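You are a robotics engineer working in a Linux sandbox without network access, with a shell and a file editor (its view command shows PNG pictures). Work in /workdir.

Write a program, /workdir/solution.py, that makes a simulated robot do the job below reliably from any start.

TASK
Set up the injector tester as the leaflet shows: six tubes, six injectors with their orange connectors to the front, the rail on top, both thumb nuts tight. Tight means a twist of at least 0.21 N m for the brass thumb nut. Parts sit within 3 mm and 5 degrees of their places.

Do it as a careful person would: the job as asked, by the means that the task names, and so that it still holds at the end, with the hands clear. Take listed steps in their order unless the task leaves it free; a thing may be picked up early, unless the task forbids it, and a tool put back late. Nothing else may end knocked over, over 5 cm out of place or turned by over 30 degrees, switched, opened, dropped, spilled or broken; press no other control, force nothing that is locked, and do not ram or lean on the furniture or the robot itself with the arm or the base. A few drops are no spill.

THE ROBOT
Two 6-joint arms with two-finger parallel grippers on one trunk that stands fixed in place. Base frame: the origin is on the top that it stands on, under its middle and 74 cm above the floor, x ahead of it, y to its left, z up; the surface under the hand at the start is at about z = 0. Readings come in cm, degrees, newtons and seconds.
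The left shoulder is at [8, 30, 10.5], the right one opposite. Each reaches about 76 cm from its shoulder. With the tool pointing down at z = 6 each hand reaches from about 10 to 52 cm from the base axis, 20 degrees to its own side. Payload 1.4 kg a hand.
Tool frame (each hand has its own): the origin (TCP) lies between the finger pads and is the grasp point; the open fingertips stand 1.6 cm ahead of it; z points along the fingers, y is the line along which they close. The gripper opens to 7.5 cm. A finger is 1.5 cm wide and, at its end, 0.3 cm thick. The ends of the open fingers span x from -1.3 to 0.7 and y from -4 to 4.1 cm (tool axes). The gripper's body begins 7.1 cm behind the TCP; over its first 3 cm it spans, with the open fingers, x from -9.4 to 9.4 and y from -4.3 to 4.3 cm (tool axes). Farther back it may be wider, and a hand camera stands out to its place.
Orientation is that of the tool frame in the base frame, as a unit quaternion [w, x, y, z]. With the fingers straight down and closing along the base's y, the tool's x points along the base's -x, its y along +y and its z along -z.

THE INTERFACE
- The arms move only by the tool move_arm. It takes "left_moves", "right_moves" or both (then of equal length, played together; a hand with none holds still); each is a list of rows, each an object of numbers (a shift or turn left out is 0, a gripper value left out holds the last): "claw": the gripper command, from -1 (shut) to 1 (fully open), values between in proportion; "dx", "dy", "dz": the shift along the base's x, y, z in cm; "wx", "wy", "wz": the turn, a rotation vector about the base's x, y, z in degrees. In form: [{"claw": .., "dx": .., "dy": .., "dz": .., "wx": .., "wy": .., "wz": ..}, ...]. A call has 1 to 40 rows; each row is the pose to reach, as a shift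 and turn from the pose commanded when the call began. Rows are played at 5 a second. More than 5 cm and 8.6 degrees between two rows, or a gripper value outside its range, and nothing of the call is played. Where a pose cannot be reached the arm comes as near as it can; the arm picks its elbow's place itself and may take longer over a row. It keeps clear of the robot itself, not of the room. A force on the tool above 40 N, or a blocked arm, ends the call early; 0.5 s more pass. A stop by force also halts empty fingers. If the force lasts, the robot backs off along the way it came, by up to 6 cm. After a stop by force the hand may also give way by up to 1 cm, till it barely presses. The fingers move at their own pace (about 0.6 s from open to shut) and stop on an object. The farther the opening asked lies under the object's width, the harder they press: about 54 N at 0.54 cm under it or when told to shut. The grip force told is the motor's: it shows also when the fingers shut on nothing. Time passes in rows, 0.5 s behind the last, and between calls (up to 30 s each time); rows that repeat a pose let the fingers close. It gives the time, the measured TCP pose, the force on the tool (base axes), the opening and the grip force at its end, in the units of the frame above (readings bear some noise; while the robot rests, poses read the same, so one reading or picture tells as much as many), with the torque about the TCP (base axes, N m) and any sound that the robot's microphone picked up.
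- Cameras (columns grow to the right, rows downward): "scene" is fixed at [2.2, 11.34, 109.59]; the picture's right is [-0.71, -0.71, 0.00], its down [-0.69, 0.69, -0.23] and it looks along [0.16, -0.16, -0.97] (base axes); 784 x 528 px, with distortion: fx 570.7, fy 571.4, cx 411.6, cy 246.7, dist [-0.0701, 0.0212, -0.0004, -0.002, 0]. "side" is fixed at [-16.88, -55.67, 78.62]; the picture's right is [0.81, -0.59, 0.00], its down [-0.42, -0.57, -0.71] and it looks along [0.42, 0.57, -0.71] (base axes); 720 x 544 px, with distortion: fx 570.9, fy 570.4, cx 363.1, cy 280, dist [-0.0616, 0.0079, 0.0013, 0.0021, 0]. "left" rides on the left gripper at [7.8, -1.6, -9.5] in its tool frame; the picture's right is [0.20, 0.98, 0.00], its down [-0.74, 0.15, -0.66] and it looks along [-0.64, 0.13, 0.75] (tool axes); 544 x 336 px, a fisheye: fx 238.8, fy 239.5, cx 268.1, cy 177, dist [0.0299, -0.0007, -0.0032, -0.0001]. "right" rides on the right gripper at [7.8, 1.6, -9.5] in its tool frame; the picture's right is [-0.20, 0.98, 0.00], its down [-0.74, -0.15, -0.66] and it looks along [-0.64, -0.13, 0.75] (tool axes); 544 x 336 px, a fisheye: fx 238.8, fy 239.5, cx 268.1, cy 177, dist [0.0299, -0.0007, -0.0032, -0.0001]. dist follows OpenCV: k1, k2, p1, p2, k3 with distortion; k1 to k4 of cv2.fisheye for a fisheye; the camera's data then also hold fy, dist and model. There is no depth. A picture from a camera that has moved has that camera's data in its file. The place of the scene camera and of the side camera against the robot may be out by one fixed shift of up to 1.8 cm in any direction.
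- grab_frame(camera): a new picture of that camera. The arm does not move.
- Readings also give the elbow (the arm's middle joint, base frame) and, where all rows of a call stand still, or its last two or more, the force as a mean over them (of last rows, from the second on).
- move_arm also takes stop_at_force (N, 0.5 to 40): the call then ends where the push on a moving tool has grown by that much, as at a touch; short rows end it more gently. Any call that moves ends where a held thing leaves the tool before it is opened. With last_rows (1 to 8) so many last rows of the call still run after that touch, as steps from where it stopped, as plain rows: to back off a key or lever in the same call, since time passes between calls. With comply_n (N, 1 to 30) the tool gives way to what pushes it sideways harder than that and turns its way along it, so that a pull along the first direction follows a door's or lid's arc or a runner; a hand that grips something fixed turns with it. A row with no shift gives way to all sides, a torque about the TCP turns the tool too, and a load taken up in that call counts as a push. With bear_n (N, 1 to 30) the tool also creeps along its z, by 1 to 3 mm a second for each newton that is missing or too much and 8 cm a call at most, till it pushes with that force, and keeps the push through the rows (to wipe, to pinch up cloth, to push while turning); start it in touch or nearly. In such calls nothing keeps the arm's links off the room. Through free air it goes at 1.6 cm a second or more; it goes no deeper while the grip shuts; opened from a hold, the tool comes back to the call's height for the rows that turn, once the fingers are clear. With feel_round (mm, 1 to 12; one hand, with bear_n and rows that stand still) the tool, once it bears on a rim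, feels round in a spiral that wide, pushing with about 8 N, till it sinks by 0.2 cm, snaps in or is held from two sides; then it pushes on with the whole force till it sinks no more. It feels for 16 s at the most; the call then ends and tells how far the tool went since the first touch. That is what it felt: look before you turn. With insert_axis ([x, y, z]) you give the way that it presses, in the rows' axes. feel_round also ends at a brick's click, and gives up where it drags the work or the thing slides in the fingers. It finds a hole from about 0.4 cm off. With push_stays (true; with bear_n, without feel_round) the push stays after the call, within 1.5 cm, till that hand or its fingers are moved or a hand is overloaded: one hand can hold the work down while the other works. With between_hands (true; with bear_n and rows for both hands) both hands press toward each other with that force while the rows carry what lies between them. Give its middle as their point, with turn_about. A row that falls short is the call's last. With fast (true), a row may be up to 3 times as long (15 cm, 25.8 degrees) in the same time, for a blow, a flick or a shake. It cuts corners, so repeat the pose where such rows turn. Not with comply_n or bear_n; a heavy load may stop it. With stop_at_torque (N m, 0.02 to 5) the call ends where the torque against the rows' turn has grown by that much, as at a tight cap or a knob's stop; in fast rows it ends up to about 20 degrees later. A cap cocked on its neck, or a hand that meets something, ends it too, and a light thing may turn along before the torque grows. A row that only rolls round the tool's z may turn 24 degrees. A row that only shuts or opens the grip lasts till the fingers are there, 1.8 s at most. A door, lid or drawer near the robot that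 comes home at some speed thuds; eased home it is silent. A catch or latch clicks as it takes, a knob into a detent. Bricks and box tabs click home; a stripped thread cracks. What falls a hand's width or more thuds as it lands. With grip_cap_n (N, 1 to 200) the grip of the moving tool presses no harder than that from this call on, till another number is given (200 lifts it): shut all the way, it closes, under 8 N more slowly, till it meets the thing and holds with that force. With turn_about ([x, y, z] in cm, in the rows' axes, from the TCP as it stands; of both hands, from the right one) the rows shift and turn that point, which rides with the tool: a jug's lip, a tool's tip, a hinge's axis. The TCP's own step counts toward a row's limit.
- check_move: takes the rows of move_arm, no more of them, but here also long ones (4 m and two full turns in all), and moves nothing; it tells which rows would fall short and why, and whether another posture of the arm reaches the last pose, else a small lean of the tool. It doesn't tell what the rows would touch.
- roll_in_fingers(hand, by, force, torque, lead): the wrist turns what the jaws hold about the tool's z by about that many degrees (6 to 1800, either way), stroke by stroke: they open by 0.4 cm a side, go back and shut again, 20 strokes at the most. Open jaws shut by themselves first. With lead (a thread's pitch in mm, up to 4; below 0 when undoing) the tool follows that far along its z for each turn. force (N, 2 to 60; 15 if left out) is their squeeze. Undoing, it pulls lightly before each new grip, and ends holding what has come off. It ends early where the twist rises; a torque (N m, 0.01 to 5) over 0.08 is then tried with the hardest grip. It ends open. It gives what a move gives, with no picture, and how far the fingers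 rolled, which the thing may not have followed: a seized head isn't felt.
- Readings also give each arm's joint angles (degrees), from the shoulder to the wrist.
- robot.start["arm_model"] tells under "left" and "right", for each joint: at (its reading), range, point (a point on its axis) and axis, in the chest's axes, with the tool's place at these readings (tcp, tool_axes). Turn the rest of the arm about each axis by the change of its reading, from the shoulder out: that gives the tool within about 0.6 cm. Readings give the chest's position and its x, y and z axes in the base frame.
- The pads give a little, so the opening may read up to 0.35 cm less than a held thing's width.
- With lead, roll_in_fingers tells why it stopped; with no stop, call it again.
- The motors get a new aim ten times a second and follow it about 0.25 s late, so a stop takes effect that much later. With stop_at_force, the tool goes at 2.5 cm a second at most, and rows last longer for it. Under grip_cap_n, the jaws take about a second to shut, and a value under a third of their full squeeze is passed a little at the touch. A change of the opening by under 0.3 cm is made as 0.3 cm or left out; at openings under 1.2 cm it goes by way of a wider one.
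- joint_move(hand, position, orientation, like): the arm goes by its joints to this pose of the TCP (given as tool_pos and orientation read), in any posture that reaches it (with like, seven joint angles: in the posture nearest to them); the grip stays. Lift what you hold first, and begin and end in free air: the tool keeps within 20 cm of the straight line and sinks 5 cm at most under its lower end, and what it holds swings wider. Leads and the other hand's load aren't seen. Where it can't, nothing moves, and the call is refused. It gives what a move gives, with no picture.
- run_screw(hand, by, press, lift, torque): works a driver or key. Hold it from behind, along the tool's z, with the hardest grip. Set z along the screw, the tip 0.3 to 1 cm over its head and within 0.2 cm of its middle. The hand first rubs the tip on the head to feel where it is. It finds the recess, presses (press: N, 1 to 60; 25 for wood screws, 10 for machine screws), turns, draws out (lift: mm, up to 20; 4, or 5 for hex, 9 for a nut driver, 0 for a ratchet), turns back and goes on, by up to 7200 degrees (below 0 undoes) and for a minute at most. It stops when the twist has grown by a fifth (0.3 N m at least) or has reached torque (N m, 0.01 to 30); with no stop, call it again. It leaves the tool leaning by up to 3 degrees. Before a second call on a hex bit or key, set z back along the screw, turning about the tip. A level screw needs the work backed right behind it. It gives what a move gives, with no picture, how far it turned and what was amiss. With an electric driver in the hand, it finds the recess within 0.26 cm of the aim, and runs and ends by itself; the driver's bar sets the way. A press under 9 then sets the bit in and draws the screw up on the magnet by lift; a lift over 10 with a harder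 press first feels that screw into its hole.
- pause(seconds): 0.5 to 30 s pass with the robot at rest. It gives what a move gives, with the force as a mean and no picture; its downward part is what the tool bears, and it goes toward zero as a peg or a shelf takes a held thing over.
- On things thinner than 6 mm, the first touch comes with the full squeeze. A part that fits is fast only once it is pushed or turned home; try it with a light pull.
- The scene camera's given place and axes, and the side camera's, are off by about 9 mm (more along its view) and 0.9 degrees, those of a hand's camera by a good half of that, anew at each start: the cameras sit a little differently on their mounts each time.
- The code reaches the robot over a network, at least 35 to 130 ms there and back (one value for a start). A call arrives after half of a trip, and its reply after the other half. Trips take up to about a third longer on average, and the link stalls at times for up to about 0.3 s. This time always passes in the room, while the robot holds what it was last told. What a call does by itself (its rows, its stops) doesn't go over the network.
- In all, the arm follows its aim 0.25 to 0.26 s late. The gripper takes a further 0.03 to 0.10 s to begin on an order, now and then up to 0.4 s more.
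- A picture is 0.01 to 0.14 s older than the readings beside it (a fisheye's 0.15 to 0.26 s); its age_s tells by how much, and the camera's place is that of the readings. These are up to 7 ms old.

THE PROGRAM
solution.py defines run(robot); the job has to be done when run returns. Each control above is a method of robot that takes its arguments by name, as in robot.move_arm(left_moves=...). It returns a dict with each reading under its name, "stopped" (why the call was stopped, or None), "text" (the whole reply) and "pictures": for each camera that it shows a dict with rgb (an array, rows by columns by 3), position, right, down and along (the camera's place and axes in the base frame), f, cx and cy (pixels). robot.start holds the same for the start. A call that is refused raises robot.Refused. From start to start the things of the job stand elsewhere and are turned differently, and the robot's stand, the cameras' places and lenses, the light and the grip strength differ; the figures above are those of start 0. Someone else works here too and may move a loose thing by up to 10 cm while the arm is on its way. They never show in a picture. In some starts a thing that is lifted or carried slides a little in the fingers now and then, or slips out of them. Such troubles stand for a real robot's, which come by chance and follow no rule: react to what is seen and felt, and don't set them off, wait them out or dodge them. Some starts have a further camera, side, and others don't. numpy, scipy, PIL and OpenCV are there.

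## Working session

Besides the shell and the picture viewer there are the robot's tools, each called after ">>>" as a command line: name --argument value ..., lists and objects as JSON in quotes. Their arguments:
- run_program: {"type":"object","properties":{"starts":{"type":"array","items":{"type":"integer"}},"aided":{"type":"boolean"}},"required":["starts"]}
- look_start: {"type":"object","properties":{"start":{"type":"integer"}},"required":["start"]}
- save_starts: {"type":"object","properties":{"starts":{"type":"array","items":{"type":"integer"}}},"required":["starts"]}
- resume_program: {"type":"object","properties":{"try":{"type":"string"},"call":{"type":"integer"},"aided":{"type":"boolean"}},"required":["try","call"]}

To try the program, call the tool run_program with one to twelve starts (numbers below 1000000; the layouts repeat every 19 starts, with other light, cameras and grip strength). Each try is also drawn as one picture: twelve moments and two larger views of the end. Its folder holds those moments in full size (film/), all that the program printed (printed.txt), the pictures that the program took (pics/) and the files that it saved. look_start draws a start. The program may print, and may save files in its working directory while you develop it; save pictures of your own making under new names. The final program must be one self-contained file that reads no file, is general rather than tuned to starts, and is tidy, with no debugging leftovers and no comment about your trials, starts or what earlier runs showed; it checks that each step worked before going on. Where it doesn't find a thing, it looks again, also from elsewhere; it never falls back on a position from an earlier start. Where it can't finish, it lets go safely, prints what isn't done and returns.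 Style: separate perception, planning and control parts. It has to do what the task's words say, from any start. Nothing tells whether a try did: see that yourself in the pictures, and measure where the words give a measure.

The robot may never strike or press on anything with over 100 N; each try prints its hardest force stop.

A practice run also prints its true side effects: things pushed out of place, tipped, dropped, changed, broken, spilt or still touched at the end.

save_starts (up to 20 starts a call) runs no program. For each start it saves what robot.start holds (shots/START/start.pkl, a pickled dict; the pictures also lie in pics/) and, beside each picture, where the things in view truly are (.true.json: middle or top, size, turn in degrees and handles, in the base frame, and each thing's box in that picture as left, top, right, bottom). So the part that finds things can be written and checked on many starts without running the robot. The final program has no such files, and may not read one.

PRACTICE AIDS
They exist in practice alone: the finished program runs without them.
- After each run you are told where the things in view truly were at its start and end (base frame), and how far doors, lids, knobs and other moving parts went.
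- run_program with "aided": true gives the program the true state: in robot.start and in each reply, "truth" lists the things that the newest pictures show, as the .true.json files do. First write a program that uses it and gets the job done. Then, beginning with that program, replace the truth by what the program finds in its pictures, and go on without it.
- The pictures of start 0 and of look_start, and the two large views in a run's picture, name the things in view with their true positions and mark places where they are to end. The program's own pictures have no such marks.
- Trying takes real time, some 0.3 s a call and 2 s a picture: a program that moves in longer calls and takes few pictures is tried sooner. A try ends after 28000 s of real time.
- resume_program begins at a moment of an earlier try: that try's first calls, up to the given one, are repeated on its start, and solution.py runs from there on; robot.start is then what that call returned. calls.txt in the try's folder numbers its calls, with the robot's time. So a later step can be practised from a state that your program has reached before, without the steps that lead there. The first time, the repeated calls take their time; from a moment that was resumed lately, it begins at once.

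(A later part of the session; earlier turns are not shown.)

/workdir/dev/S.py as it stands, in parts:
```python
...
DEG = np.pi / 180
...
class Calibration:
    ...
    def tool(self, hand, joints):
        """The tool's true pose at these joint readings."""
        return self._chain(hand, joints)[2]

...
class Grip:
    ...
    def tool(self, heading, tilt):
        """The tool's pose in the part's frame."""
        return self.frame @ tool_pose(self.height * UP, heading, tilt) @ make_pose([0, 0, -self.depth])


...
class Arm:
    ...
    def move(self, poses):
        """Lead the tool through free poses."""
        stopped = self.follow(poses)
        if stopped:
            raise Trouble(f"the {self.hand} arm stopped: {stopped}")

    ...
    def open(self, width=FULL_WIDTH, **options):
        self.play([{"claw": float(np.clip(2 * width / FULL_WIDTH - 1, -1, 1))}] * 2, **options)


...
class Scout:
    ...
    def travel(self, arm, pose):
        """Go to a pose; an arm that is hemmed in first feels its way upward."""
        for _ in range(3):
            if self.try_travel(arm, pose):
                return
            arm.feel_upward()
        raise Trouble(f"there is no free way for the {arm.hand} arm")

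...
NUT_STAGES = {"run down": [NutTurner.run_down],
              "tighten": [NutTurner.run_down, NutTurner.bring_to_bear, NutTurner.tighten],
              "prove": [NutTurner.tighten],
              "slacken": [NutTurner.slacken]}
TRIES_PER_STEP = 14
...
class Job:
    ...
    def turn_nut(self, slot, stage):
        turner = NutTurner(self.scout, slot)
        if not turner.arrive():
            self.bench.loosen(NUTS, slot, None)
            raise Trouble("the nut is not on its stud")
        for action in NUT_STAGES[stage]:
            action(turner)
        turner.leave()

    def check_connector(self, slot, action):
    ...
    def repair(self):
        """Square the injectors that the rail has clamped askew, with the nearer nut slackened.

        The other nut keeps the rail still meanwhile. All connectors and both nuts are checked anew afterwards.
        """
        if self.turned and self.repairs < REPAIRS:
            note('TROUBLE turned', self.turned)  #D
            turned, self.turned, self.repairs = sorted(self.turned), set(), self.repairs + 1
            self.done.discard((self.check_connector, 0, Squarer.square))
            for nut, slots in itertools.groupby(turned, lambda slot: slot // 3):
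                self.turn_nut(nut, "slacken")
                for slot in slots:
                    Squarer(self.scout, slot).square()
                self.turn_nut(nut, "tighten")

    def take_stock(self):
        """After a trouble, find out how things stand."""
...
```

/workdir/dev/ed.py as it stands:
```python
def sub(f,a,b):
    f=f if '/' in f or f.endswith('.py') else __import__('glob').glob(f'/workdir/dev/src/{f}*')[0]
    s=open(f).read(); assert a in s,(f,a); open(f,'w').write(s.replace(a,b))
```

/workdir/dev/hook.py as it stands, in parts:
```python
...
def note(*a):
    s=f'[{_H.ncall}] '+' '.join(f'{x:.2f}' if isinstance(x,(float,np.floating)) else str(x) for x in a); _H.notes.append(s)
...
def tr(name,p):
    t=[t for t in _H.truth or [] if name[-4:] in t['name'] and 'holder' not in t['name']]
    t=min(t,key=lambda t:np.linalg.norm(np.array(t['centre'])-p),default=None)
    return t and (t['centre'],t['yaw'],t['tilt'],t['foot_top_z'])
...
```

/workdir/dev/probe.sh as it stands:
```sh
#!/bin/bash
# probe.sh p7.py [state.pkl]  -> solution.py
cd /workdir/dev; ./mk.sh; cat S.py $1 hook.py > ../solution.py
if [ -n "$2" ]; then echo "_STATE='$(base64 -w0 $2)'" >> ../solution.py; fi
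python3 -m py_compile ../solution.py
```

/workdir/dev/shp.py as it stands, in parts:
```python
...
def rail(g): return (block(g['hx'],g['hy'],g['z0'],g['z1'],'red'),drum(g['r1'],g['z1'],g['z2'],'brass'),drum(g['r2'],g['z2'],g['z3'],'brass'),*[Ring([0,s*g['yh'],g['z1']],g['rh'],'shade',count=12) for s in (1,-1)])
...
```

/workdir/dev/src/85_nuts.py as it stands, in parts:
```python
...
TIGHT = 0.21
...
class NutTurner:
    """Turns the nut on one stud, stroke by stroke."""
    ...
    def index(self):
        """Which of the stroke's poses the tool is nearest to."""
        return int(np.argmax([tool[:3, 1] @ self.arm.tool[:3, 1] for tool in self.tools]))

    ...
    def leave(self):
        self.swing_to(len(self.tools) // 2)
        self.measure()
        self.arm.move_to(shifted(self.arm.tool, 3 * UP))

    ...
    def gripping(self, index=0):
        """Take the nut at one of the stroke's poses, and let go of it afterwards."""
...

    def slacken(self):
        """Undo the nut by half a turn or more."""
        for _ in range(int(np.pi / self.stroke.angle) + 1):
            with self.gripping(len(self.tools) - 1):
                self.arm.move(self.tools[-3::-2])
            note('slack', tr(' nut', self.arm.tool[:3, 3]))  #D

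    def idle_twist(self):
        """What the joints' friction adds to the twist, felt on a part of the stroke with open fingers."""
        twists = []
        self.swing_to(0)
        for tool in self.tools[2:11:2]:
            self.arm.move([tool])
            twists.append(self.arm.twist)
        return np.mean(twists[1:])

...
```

```bash
cd /workdir/dev; python3 - <<'EOF'
from ed import sub
s=open('src/85_nuts.py').read()
a=s.index('    def slacken(self):');b=s.index('    def idle_twist')
s=s[:a]+'''    def undo(self, angle):
        """Turn the nut back by about an angle. Returns whether it went freely in the end."""
        tools, strokes = self.tools, int(np.ceil(angle / self.stroke.angle))
        steps = int(angle / strokes / self.stroke.angle * (len(tools) - 1))
        for _ in range(strokes):
            with self.gripping(steps):
                self.arm.move(tools[steps::-2])
                twist = self.arm.twist
            note('slack', twist, tr(' nut', self.arm.tool[:3, 3]))  #D
        return abs(twist) < TIGHT

    def ease(self):
        """Take most of the load off the nut, which still bears on the rail."""
        return self.undo(50 * DEG)

    def slacken(self):
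        return self.undo(220 * DEG)

'''+s[b:]
open('src/85_nuts.py','w').write(s)
sub('90','''              "slacken": [NutTurner.slacken]}''','''              "ease": [NutTurner.ease],
              "slacken": [NutTurner.slacken]}''')
sub('90','''        for action in NUT_STAGES[stage]:
            action(turner)
        turner.leave()
''','''        outcomes = [action(turner) for action in NUT_STAGES[stage]]
        turner.leave()
        return outcomes[-1]
''')
sub('90','''        The other nut keeps the rail still meanwhile. All connectors and both nuts are checked anew afterwards.
''','''        The other nut is only eased, as it jams the nearer one but has to keep the rail still. All connectors and
        both nuts are checked anew afterwards.
''')
sub('90','''                self.turn_nut(nut, "slacken")
''','''                for _ in range(3):
                    self.turn_nut(1 - nut, "ease")
                    if self.turn_nut(nut, "slacken"):
                        break
''')
sub('90','''                self.turn_nut(nut, "tighten")

''','''                for slot in (nut, 1 - nut):
                    self.turn_nut(slot, "tighten")

''')
EOF
./probe.sh p21.py ../runs/045_start408/state0047.pkl
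```

```text
(no output)
```

```bash
cd /workdir; ls; ls dev dev/src; wc -l dev/src/*.py; ls runs | tail -10
```

```text
__pycache__
dev
old
pics
runs
shots
solution.py
start0
v
dev:
R.py
S.py
ba0.py
ba1.py
base.py
cal2.py
cam.py
chk.py
chk2.py
chk3.py
crops.py
drift.py
drift2.py
drift3.py
e1.py
ed.py
final.sh
final_v10.py
final_v8.py
final_v9.py
fing.pkl
fing.py
fing2.py
geo.py
hook.py
inj.pkl
inj2.py
k.py
kfit.py
kfit2.py
kin.py
kin0.py
lay.py
lean.pkl
lib0.py
lint.py
mk.sh
mont.py
nutlog.py
nutplot.py
nutseq.py
o1
o2
off.py
ortho.py
p0.py
p1.py
p10.py
p11.py
p12.py
p13.py
p14.py
p15.py
p16.py
p2.py
p20.py
p21.py
p3.py
p4.py
p5.py
p6.py
p7.py
p8.py
p9.py
picmap.py
probe.sh
rail2.py
raw.py
replay.py
seefit.py
sheet.py
show0.py
shp.py
spinev.py
spinplot.py
spinstat.py
src
src_v1
src_v10
src_v2
src_v3
src_v4
src_v5
src_v6
src_v7
src_v8
src_v9
st3.pkl
st3.py
st4.pkl
st4.py
stand1.pkl
stand1.py
stand2.pkl
stand2.py
stands.pkl
t0.py
t2.py
t3.py
t4.py
t_cam.py
t_det.py
t_face.py
t_face2.py
t_fall.py
t_find.py
t_first.py
t_flip.py
t_flip2.py
t_foot.py
t_fore.py
t_lean.py
t_lean2.py
t_lean3.py
t_lie.py
t_light.py
t_light2.py
t_light3.py
t_light4.py
t_nut.py
t_pinch.py
t_pinch2.py
t_pinch3.py
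t_plan.py
t_rail.py
t_reg.py
t_side.py
t_side2.py
t_stand.py
t_stroke.py
t_twirl.py
t_wood.py
t_wood2.py
t_wood3.py
t_wood4.py
trk.py
util.py
world.py
yawlog.py
yawm.py
z1.py
z2.py

dev/src:
00_head.py
10_kin.py
20_solid.py
25_models.py
26_things.py
30_picture.py
40_fit.py
50_calib.py
55_survey.py
57_bench.py
60_space.py
62_grasp.py
64_plan.py
70_arm.py
75_eyes.py
78_scout.py
80_carry.py
85_nuts.py
87_square.py
90_job.py
   100 dev/src/00_head.py
    71 dev/src/10_kin.py
   169 dev/src/20_solid.py
    45 dev/src/25_models.py
    39 dev/src/26_things.py
   122 dev/src/30_picture.py
   162 dev/src/40_fit.py
   108 dev/src/50_calib.py
   182 dev/src/55_survey.py
   146 dev/src/57_bench.py
   156 dev/src/60_space.py
   181 dev/src/62_grasp.py
   167 dev/src/64_plan.py
   175 dev/src/70_arm.py
   224 dev/src/75_eyes.py
   150 dev/src/78_scout.py
   186 dev/src/80_carry.py
   172 dev/src/85_nuts.py
    68 dev/src/87_square.py
   249 dev/src/90_job.py
  2872 total
041_start407
041_start408
041_start409
041_start410
041_start411
042_start408
043_start408
044_start408
045_start408
046_start408
```

```bash
cd /workdir; cat dev/src/85_nuts.py dev/src/87_square.py dev/src/90_job.py; cat dev/p21.py dev/probe.sh
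```

```text
# ======================================================================================
# Control: turning the nuts
# ======================================================================================

PITCH = 0.125
TIGHT = 0.21
FIRM = 0.44
SWING_PLAY = 1.6


class NutTurner:
    """Turns the nut on one stud, stroke by stroke."""

    def __init__(self, scout, slot):
        self.scout, self.bench, self.eyes, self.slot = scout, scout.bench, scout.eyes, slot
        rig, top = scout.rig, self.bench.seat(NUTS, slot)
        self.width = NUT_RIM.width + SWING_PLAY
        spaces = [Space(hand, rig.calibration, self.bench.obstacles((NUTS, slot)), parked_berth(hand), self.width)
                  for hand in HANDS]
        strokes = [stroke for space in spaces
                   for stroke in plan_strokes(space, top, shifted(top, (RAIL_TOP - top[2, 3]) * UP))]
        if not strokes:
            raise Trouble("no hand can turn the nut")
        self.stroke = max(strokes, key=lambda stroke: stroke.merit)
        self.arm = rig.arms[self.stroke.hand]
        note('stroke', slot, self.stroke.hand, self.stroke.tilt / DEG, self.stroke.headings[[0, -1]] / DEG)  #D

    @property
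    def tools(self):
        return self.stroke.tools(self.bench.part(NUTS, self.slot).pose)

    @property
    def index(self):
        """Which of the stroke's poses the tool is nearest to."""
        return int(np.argmax([tool[:3, 1] @ self.arm.tool[:3, 1] for tool in self.tools]))

    @property
    def gap(self):
        return self.bench.part(NUTS, self.slot).position[2] - RAIL_TOP

    def swing_to(self, index):
        """Lead the open fingers round the nut."""
        steps = np.linspace(self.index, index, int(abs(index - self.index) / 1.5) + 2)
        self.arm.move([self.tools[k] for k in steps[1:].round().astype(int)])

    def measure(self):
        """Find how high the nut sits. Returns whether it was seen."""
        sight, nut = self.eyes.look(self.arm), self.bench.part(NUTS, self.slot)
        match = self.eyes.locate(sight, nut, spread(np.array([0.02, 0.02, 0.2]), 0.2), (NUTS, self.slot))
        note('nut', match.quality, match.pose[2, 3], tr(' nut', nut.position), tr('rail', nut.position))  #D
        if match.quality > 0.35:
            self.bench.put(NUTS, self.slot, max(match.pose[2, 3], RAIL_TOP) - SEAT_Z[NUTS])
        if match.quality < 0.5: overlay('nut', sight.picture, self.bench.obstacles(), sight.screens)  #D
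        return match.quality > 0.35

    def arrive(self):
        """Bring the open fingers round the nut. Returns whether it is seen or felt there."""
        middle = self.tools[len(self.tools) // 2]
        self.scout.park(self.scout.rig.other(self.arm))
        self.scout.travel(self.arm, shifted(middle, 3 * UP))
        self.arm.open(self.width)
        seen = self.measure()
        self.arm.move_to(self.tools[len(self.tools) // 2])
        if seen or self.measure():
            return True
        felt = self.shut()
        self.arm.open(self.width)
        return felt

    def shut(self):
        self.arm.open(0)
        return NUT_RIM.is_felt(self.arm.width)

    def leave(self):
        self.swing_to(len(self.tools) // 2)
        self.measure()
        self.arm.move_to(shifted(self.arm.tool, 3 * UP))

    @contextlib.contextmanager
    def gripping(self, index=0):
        """Take the nut at one of the stroke's poses, and let go of it afterwards."""
        self.swing_to(index)
        self.arm.settle(self.tools[index], 0.18)
        try:
            if not self.shut():
                raise Trouble("the fingers missed the nut")
            yield
        finally:
            self.arm.open(self.width)

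    def run_down(self):
        """Turn the nut down until it nearly touches the rail."""
        lead, press = PITCH * self.stroke.angle / (2 * np.pi), 0.1
        while (count := min(5, int((self.gap - 0.08) / lead))) > 0:
            before = self.gap
            for _ in range(count):
                sink = (press if before > 0.55 else lead / 2) * UP
                with self.gripping():
                    stopped = self.arm.follow([shifted(tool, -sink) for tool in self.tools[2::2]], stop_at_torque=0.3)
                    note('turn', self.arm.twist, self.arm.force, stopped or '')  #D
                if stopped:
                    break
            self.measure()
            if stopped and self.gap < 0.25:
                return
            if before - self.gap < 0.3 * count * lead:
                press += 0.1
                if press > 0.55:
                    raise Trouble("the nut does not run down its thread")

    def bring_to_bear(self):
        """Turn the nut briskly until it presses on the rail, under which the injectors may creep round till then."""
        for _ in range(5):
            with self.gripping():
                stopped = self.arm.follow(self.tools[2::2], stop_at_torque=0.3)  #D
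                note('bear', self.arm.twist, stopped or '', tr(' nut', self.arm.tool[:3, 3]))  #D
                if stopped: return  #D
                continue  #D
                if self.arm.follow(self.tools[2::2], stop_at_torque=0.3):
                    return

    def undo(self, angle):
        """Turn the nut back by about an angle. Returns whether it went freely in the end."""
        tools, strokes = self.tools, int(np.ceil(angle / self.stroke.angle))
        steps = int(angle / strokes / self.stroke.angle * (len(tools) - 1))
        for _ in range(strokes):
            with self.gripping(steps):
                self.arm.move(tools[steps::-2])
                twist = self.arm.twist
            note('slack', twist, tr(' nut', self.arm.tool[:3, 3]))  #D
        return abs(twist) < TIGHT

    def ease(self):
        """Take most of the load off the nut, which still bears on the rail."""
        return self.undo(50 * DEG)

    def slacken(self):
        return self.undo(220 * DEG)

    def idle_twist(self):
        """What the joints' friction adds to the twist, felt on a part of the stroke with open fingers."""
        twists = []
        self.swing_to(0)
        for tool in self.tools[2:11:2]:
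            self.arm.move([tool])
            twists.append(self.arm.twist)
        return np.mean(twists[1:])

    def tighten(self):
        """Turn the nut in short steps until it resists firmly right after a new grip.

        Late in a stroke the strain in the wrist adds to the twist, so only the first steps count as proof.
        Weak fingers slip before the twist is firm; so less will do each time that it is well over tight.
        """
        idle, wanted = self.idle_twist(), FIRM
        for _ in range(14):
            twists = [0.0]
            with self.gripping():
                for tool in self.tools[2::2]:
                    self.arm.move([tool])
                    twists.append(self.arm.twist - idle)
                    if sorted(twists)[-2] > FIRM:
                        break
            proved = sorted(twists[:5])[-2]
            note('twists', idle, np.array(twists), tr(' nut', self.arm.tool[:3, 3]))  #D
            if proved > 1.3 * TIGHT:
                if proved > wanted:
                    return
                wanted -= 0.03
        raise Trouble("the nut does not get tight")


# ======================================================================================
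# Control: squaring the connectors
# ======================================================================================

CONNECTOR_WIDTH = 1.4
STRAIGHT = 4 * DEG


class Squarer:
    """Sets the connector of one injector under the rail straight; it can only look at one that no hand reaches."""

    def __init__(self, scout, slot):
        self.scout, self.bench, self.slot = scout, scout.bench, slot
        rig, obstacles = scout.rig, self.bench.obstacles((INJECTORS, slot))
        spaces = [Space(hand, rig.calibration, obstacles, parked_berth(hand), PINCH_WIDTH) for hand in HANDS]
        hand, self.pinch = plan_pinch(spaces, self.bench.seat(INJECTORS, slot)) or (None, None)
        self.arm = rig.arms.get(hand)

    def place(self, tool):
        return self.bench.seat(INJECTORS, self.slot) @ tool

    def arrive(self):
        """Bring the open fingers in front of the connector. Returns how far it is turned."""
        self.scout.park(self.scout.rig.other(self.arm))
        self.scout.travel(self.arm, self.place(self.pinch @ PINCH_BACK))
        self.arm.open(PINCH_WIDTH)
        return self.scout.eyes.measure_turn(self.arm, self.slot)

    def squeeze(self):
        """Shut the flat pads on the connector. Returns by how much it is wider than a straight one."""
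        self.arm.move_to(self.place(self.pinch))
        self.arm.settle(self.place(self.pinch), 0.07)
        self.arm.open(0)
        misfit = abs(self.arm.width - CONNECTOR_WIDTH)
        note('SHUT', self.arm.width, self.arm.force, tw(self.place(self.pinch), self.arm.tool), tilt_of(self.pinch) / DEG)  #D
        self.arm.open(PINCH_WIDTH)
        return misfit

    def sweep(self, turn):
        """Roll a connector that would jam between the pads toward the front."""
        beside, *arc = [self.place(tool) for tool in plan_sweep(self.pinch, turn)]
        self.arm.move_to(beside @ PINCH_BACK)
        self.arm.move_to(beside)
        self.arm.settle(beside, 0.1)
        note('SWEEP', turn / DEG, self.arm.force, tw(beside, self.arm.tool), tilt_of(self.pinch) / DEG)  #D
        self.arm.move(arc)
        note('SWEPT', self.arm.force, tw(arc[-1], self.arm.tool))  #D

    def looks_straight(self):
        return abs(self.arrive()) < STRAIGHT if self.arm else not self.scout.inspect([(INJECTORS, self.slot)])

    def square(self):
        """Returns whether the connector has come straight, by the opening and by sight."""
        if not self.arm:
            return self.looks_straight()
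        turn, misfit = self.arrive(), np.inf
        for _ in range(6):
            if abs(turn) > 18 * DEG:
                self.sweep(turn)
            else:
                misfit = self.squeeze()
            self.arm.move_to(self.place(self.pinch @ PINCH_BACK))
            turn = self.scout.eyes.measure_turn(self.arm, self.slot)
            if misfit < 0.035 and abs(turn) < STRAIGHT:
                break
        return misfit < 0.045 and abs(turn) < STRAIGHT


# ======================================================================================
# Control: the job
# ======================================================================================

# The outer places come first, while there is room for the hand beside them.
PLACES = [*[(kind, slot) for kind in (TUBES, INJECTORS) for slot in (0, 5, 1, 4, 2, 3)],
          (RAILS, 0), (NUTS, 0), (NUTS, 1)]
NUT_STAGES = {"run down": [NutTurner.run_down],
              "tighten": [NutTurner.run_down, NutTurner.bring_to_bear, NutTurner.tighten],
              "prove": [NutTurner.tighten],
              "ease": [NutTurner.ease],
              "slacken": [NutTurner.slacken]}
TRIES_PER_STEP = 14
REPAIRS = 3


class Job:
    """The steps of the job in their order, and what is done when one of them fails."""

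    def __init__(self, robot):
        self.rig = Rig(robot)
        self.bench = Bench(self.rig.calibration)
        self.eyes = Eyes(self.rig, self.bench)
        self.scout = Scout(self.rig, self.bench, self.eyes)
        self.failed_holds = collections.defaultdict(list)
        self.done, self.turned, self.repairs = set(), set(), 0
        self.last_seen = None
        *parts, rail, left_nut, right_nut = [(self.install, *place) for place in PLACES]
        # Injectors may turn until the rail is held down, so they are squared after that, and looked at last.
        squares, looks = [[(self.check_connector, slot, action) for slot in range(INJECTORS.number)]
                          for action in (Squarer.square, Squarer.looks_straight)]
        # One nut that is tightened alone levers the rail up, so both are run down first and tightened by turns.
        self.steps = [(self.prepare,), *parts, (self.inspect, (INJECTORS,)), rail, (self.inspect, (RAILS, INJECTORS)),
                      left_nut, (self.turn_nut, 0, "run down"), right_nut,
                      (self.turn_nut, 1, "tighten"), (self.turn_nut, 0, "tighten"),
                      *squares, (self.turn_nut, 1, "prove"), (self.turn_nut, 0, "prove"), *looks, (self.repair,)]

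    def prepare(self):
        """Clear the scene camera's view, find the things and calibrate the arms."""
        arms = list(self.rig.arms.values())
        for arm in arms:
            found = self.eyes.find_mount(arm)
            self.fly(arm, park_pose(arm.hand))
            if not found:
                self.eyes.find_mount(arm)
        if not (self.eyes.find_stand() or any(self.seek_stand(arm) for arm in arms)):
            raise Trouble("the stand is not to be seen")
        self.survey_anew()
        for arm in reversed(arms):
            self.scout.calibrate(arm)
            self.scout.park(arm)
        self.survey_anew()
        self.scout.settle_doubts()
        self.scout.search(self.bench.stand.position)

    def fly(self, arm, pose):
        """Go to a pose above everything, as long as it is not known where things are."""
        arm.move(self.rig.space(arm, []).way(arm.tool, pose, STUD_TOP + 3) or [])

    def seek_stand(self, arm):
        """Look for the stand with a hand's camera from high above the bench."""
        for heading in DEG * np.array([-45, 0]) * SIDE[arm.hand]:
            self.fly(arm, tool_pose(arm_base(arm.hand) + rot_z(heading) @ [36, 0, 17], heading, 30 * DEG))
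            if found := self.eyes.find_stand(arm):
                break
        self.fly(arm, park_pose(arm.hand))
        return found

    def survey_anew(self):
        """Take the loose things from the scene picture; they are believed unless there are too many of a kind.

        The holder is known by the injectors in it.
        """
        self.bench.things.clear()
        self.eyes.survey(STANDING)
        for holder in self.bench.loose(HOLDERS):
            if all(holder.distance(injector.surface).min() > 1 for injector in self.bench.loose(INJECTORS)):
                self.bench.things.remove(holder)
        for thing in self.bench.things:
            if len(self.bench.loose(thing.kind)) <= thing.kind.number:
                thing.trust = BELIEVED

    def transfer(self, things, targets, failed):
        """Move one of some things toward one of some stations. Returns the carrier's arm, the thing and its station."""
        plan = plan_transfer(self.bench, things, targets, failed[1:]) or plan_clearing(self.bench, things, failed[1:])
        if plan is None:
            for thing in things:
                thing.trust = DOUBTED
            raise Trouble(f"no hand can take the {things[0].kind.name} as it lies")
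        note('== PLAN', plan.hold.kind.name, plan.hold.hand, 'grip', GRIPS[plan.hold.kind].index(plan.hold.grip), plan.cost, pz(plan.origin.part.pose), '->', pz(plan.target.part.pose), plan.pick.tool[:3, 2])  #D
        carrier = Carrier(self.scout, plan)
        try:
            return carrier.arm, carrier.run(), plan.target
        except Trouble:
            failed.append(plan.hold)
            raise
        finally:
            self.last_seen = carrier.arm.tool[:3, 3]

    def install(self, kind, slot):
        """Take a loose part of a kind and put it in its place, or where it can be taken better."""
        bench = self.bench
        if kind in (TUBES, INJECTORS) and (RAILS, 0) in bench.placed:
            bench.loosen(RAILS, 0, bench.part(RAILS, 0).pose)
        if kind is not RAILS and (rails := bench.occupants(RAILS, bench.seat(RAILS, 0))):
            self.transfer(rails, resting_places(bench, RAILS), [])
            return
        if kind in bench.missing() and self.find_lost(kind, slot):
            return
        seat = Station(bench, kind, bench.seat(kind, slot), plays=(1.2, 0.7) if kind is INJECTORS else (0.7,))
        things = [thing for thing in bench.loose(kind) if bench.is_in_stand(thing.pose)] or bench.loose(kind)
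        if not things:
            raise Trouble(f"no loose {kind.name} is to be found")
        arm, thing, station = self.transfer(things, [seat], self.failed_holds[kind, slot])
        if station is seat:
            bench.things.remove(thing)
            bench.put(kind, slot)
            self.check_placing(arm, kind, slot)
        else:
            thing.trust = DOUBTED
            self.scout.settle_doubts()

    def check_placing(self, arm, kind, slot):
        """Check a part from the hand that has just let go of it, which sees best how an injector is turned."""
        sight = self.eyes.look(arm)
        overlay('placed', sight.picture, self.bench.obstacles(), sight.screens)  #D
        match, seated = self.eyes.check_part(sight, kind, slot, spin_deg=2.4)
        if not seated and kind is INJECTORS and match.quality > 0.8:
            self.bench.loosen(kind, slot, match.pose)
        elif seated or kind is RAILS or self.verify([(kind, slot)]):
            return
        raise Trouble(f"the {kind.name} does not sit right")

    def find_lost(self, kind, slot):
        """Search for a lost part. Returns whether it has fallen into its place."""
        origin = self.bench.stand.position if self.last_seen is None else self.last_seen
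        if np.linalg.norm(origin[:2] - self.bench.seat(kind, slot)[:2, 3]) < 4:
            self.bench.put(kind, slot)
            if self.verify([(kind, slot)]):
                return True
        self.scout.search(origin)
        return False

    def verify(self, keys):
        """Whether some placed parts show in their places; those that do not count as loose again.

        Injectors that have turned under the rail are left to be squared.
        """
        amiss = self.scout.inspect(keys, 20 if (RAILS, 0) in self.bench.placed else 3.5)
        for (kind, slot), match in amiss.items():
            note('NOT SEATED', kind.name, slot)  #D
            self.bench.loosen(kind, slot, match.pose if is_seen(kind, match) else None)
        return not amiss

    def inspect(self, kinds):
        if not self.verify([key for key in self.bench.placed if key[0] in kinds]):
            raise Trouble("a part does not sit right")

    def turn_nut(self, slot, stage):
        turner = NutTurner(self.scout, slot)
        if not turner.arrive():
            self.bench.loosen(NUTS, slot, None)
            raise Trouble("the nut is not on its stud")
        outcomes = [action(turner) for action in NUT_STAGES[stage]]
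        turner.leave()
        return outcomes[-1]

    def check_connector(self, slot, action):
        if not action(Squarer(self.scout, slot)):
            self.turned.add(slot)

    def repair(self):
        """Square the injectors that the rail has clamped askew, with the nearer nut slackened.

        The other nut is only eased, as it jams the nearer one but has to keep the rail still. All connectors and
        both nuts are checked anew afterwards.
        """
        if self.turned and self.repairs < REPAIRS:
            note('TROUBLE turned', self.turned)  #D
            turned, self.turned, self.repairs = sorted(self.turned), set(), self.repairs + 1
            self.done.discard((self.check_connector, 0, Squarer.square))
            for nut, slots in itertools.groupby(turned, lambda slot: slot // 3):
                for _ in range(3):
                    self.turn_nut(1 - nut, "ease")
                    if self.turn_nut(nut, "slacken"):
                        break
                for slot in slots:
                    Squarer(self.scout, slot).square()
                for slot in (nut, 1 - nut):
                    self.turn_nut(slot, "tighten")

    def take_stock(self):
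        """After a trouble, find out how things stand."""
        for arm in sorted(self.rig.arms.values(), key=lambda arm: -arm.tool[2, 3]):
            self.scout.park(arm)
        self.eyes.survey(FALLEN)
        self.scout.settle_doubts()

    def open_steps(self):
        """The steps that are still to be done; a part that has come loose opens the checks after it again."""
        steps = []
        for step in self.steps:
            if step[1:] not in self.bench.placed if step[0] == self.install else steps or step not in self.done:
                self.done.discard(step)
                steps.append(step)
        return steps

    def work(self):
        """Carry out the open steps. Whatever goes wrong in one, stock is taken and it is tried again."""
        restore(self)  #D
        tries, trouble = collections.Counter(), None
        while (steps := self.open_steps()) and tries[steps[0]] < TRIES_PER_STEP:
            keep(self)  #D
            tries[steps[0]] += 1
            action, *arguments = steps[0]
            try:
                if trouble and action != self.prepare:
                    self.take_stock()
                trouble = None
                action(*arguments)
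                self.done.add(steps[0])
            except Exception as new_trouble:
                trouble = new_trouble
                if not isinstance(trouble, Trouble): note('TROUBLE BUG', _tb.format_exc())  #D
                note('TROUBLE', trouble, snd(self.rig.readings))  #D
        self.finish(trouble)

    def finish(self, trouble):
        """Take the hands away and tell what is not done."""
        for arm in self.rig.arms.values():
            with contextlib.suppress(Trouble):
                if arm.reading("grasp_force") > 5:
                    arm.open(arm.width + 1.5)
                self.scout.park(arm)
        for kind, count in collections.Counter(kind for kind, slot in PLACES
                                               if (kind, slot) not in self.bench.placed).items():
            print(f"Not done: {kind.name}, {count} of {kind.number} not in place.")
        if self.open_steps():
            print(f"Not done: the connectors and the thumb nuts have not passed their last check ({trouble}).")
        elif self.turned:
            print(f"Not done: the connectors {sorted(slot + 1 for slot in self.turned)} are not straight to the front.")
        else:
            print("All steps are carried out.")


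def run(robot):
    Job(robot).work()




def setup(job):
    """Resume a try of a final build: find the calibration anew with everything in place."""
    rig, bench, scout, eyes = job.rig, job.bench, job.scout, job.eyes
    job.done = set(job.steps[:job.steps.index((job.check_connector, 0, Squarer.square))])
    if globals().get('_STATE'):
        job.done = set(job.steps[:-1]); job.turned = {3}; job.repairs = 2
        return
    rig.readings = rig.robot.pause(seconds=.5)
    rig.picture('scene')
    rail = next(t for t in _H.truth if 'rail' in t['name'])['centre']
    rig.calibration.restart(make_pose([rail[0], rail[1], 0]))
    for kind, slot in PLACES: bench.put(kind, slot, RAIL_TOP - SEAT_Z[NUTS] if kind is NUTS else 0)
    eyes.survey(STANDING, (LEAFLETS, HOLDERS))
    for thing in bench.things: thing.trust = BELIEVED
    for arm in rig.arms.values():
        if np.linalg.norm(arm.tool[:3, 3] - park_pose(arm.hand)[:3, 3]) > 5:
            arm.move_to(shifted(arm.tool, 4 * UP)); scout.park(arm)
        arm.open(); scout.travel(arm, tool_pose([38, 50 * SIDE[arm.hand], 14], 30 * DEG * SIDE[arm.hand], 10 * DEG)); eyes.find_mount(arm); scout.park(arm)
    for arm in rig.arms.values():
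        scout.calibrate(arm); scout.park(arm)
#!/bin/bash
# probe.sh p7.py [state.pkl]  -> solution.py
cd /workdir/dev; ./mk.sh; cat S.py $1 hook.py > ../solution.py
if [ -n "$2" ]; then echo "_STATE='$(base64 -w0 $2)'" >> ../solution.py; fi
python3 -m py_compile ../solution.py
```

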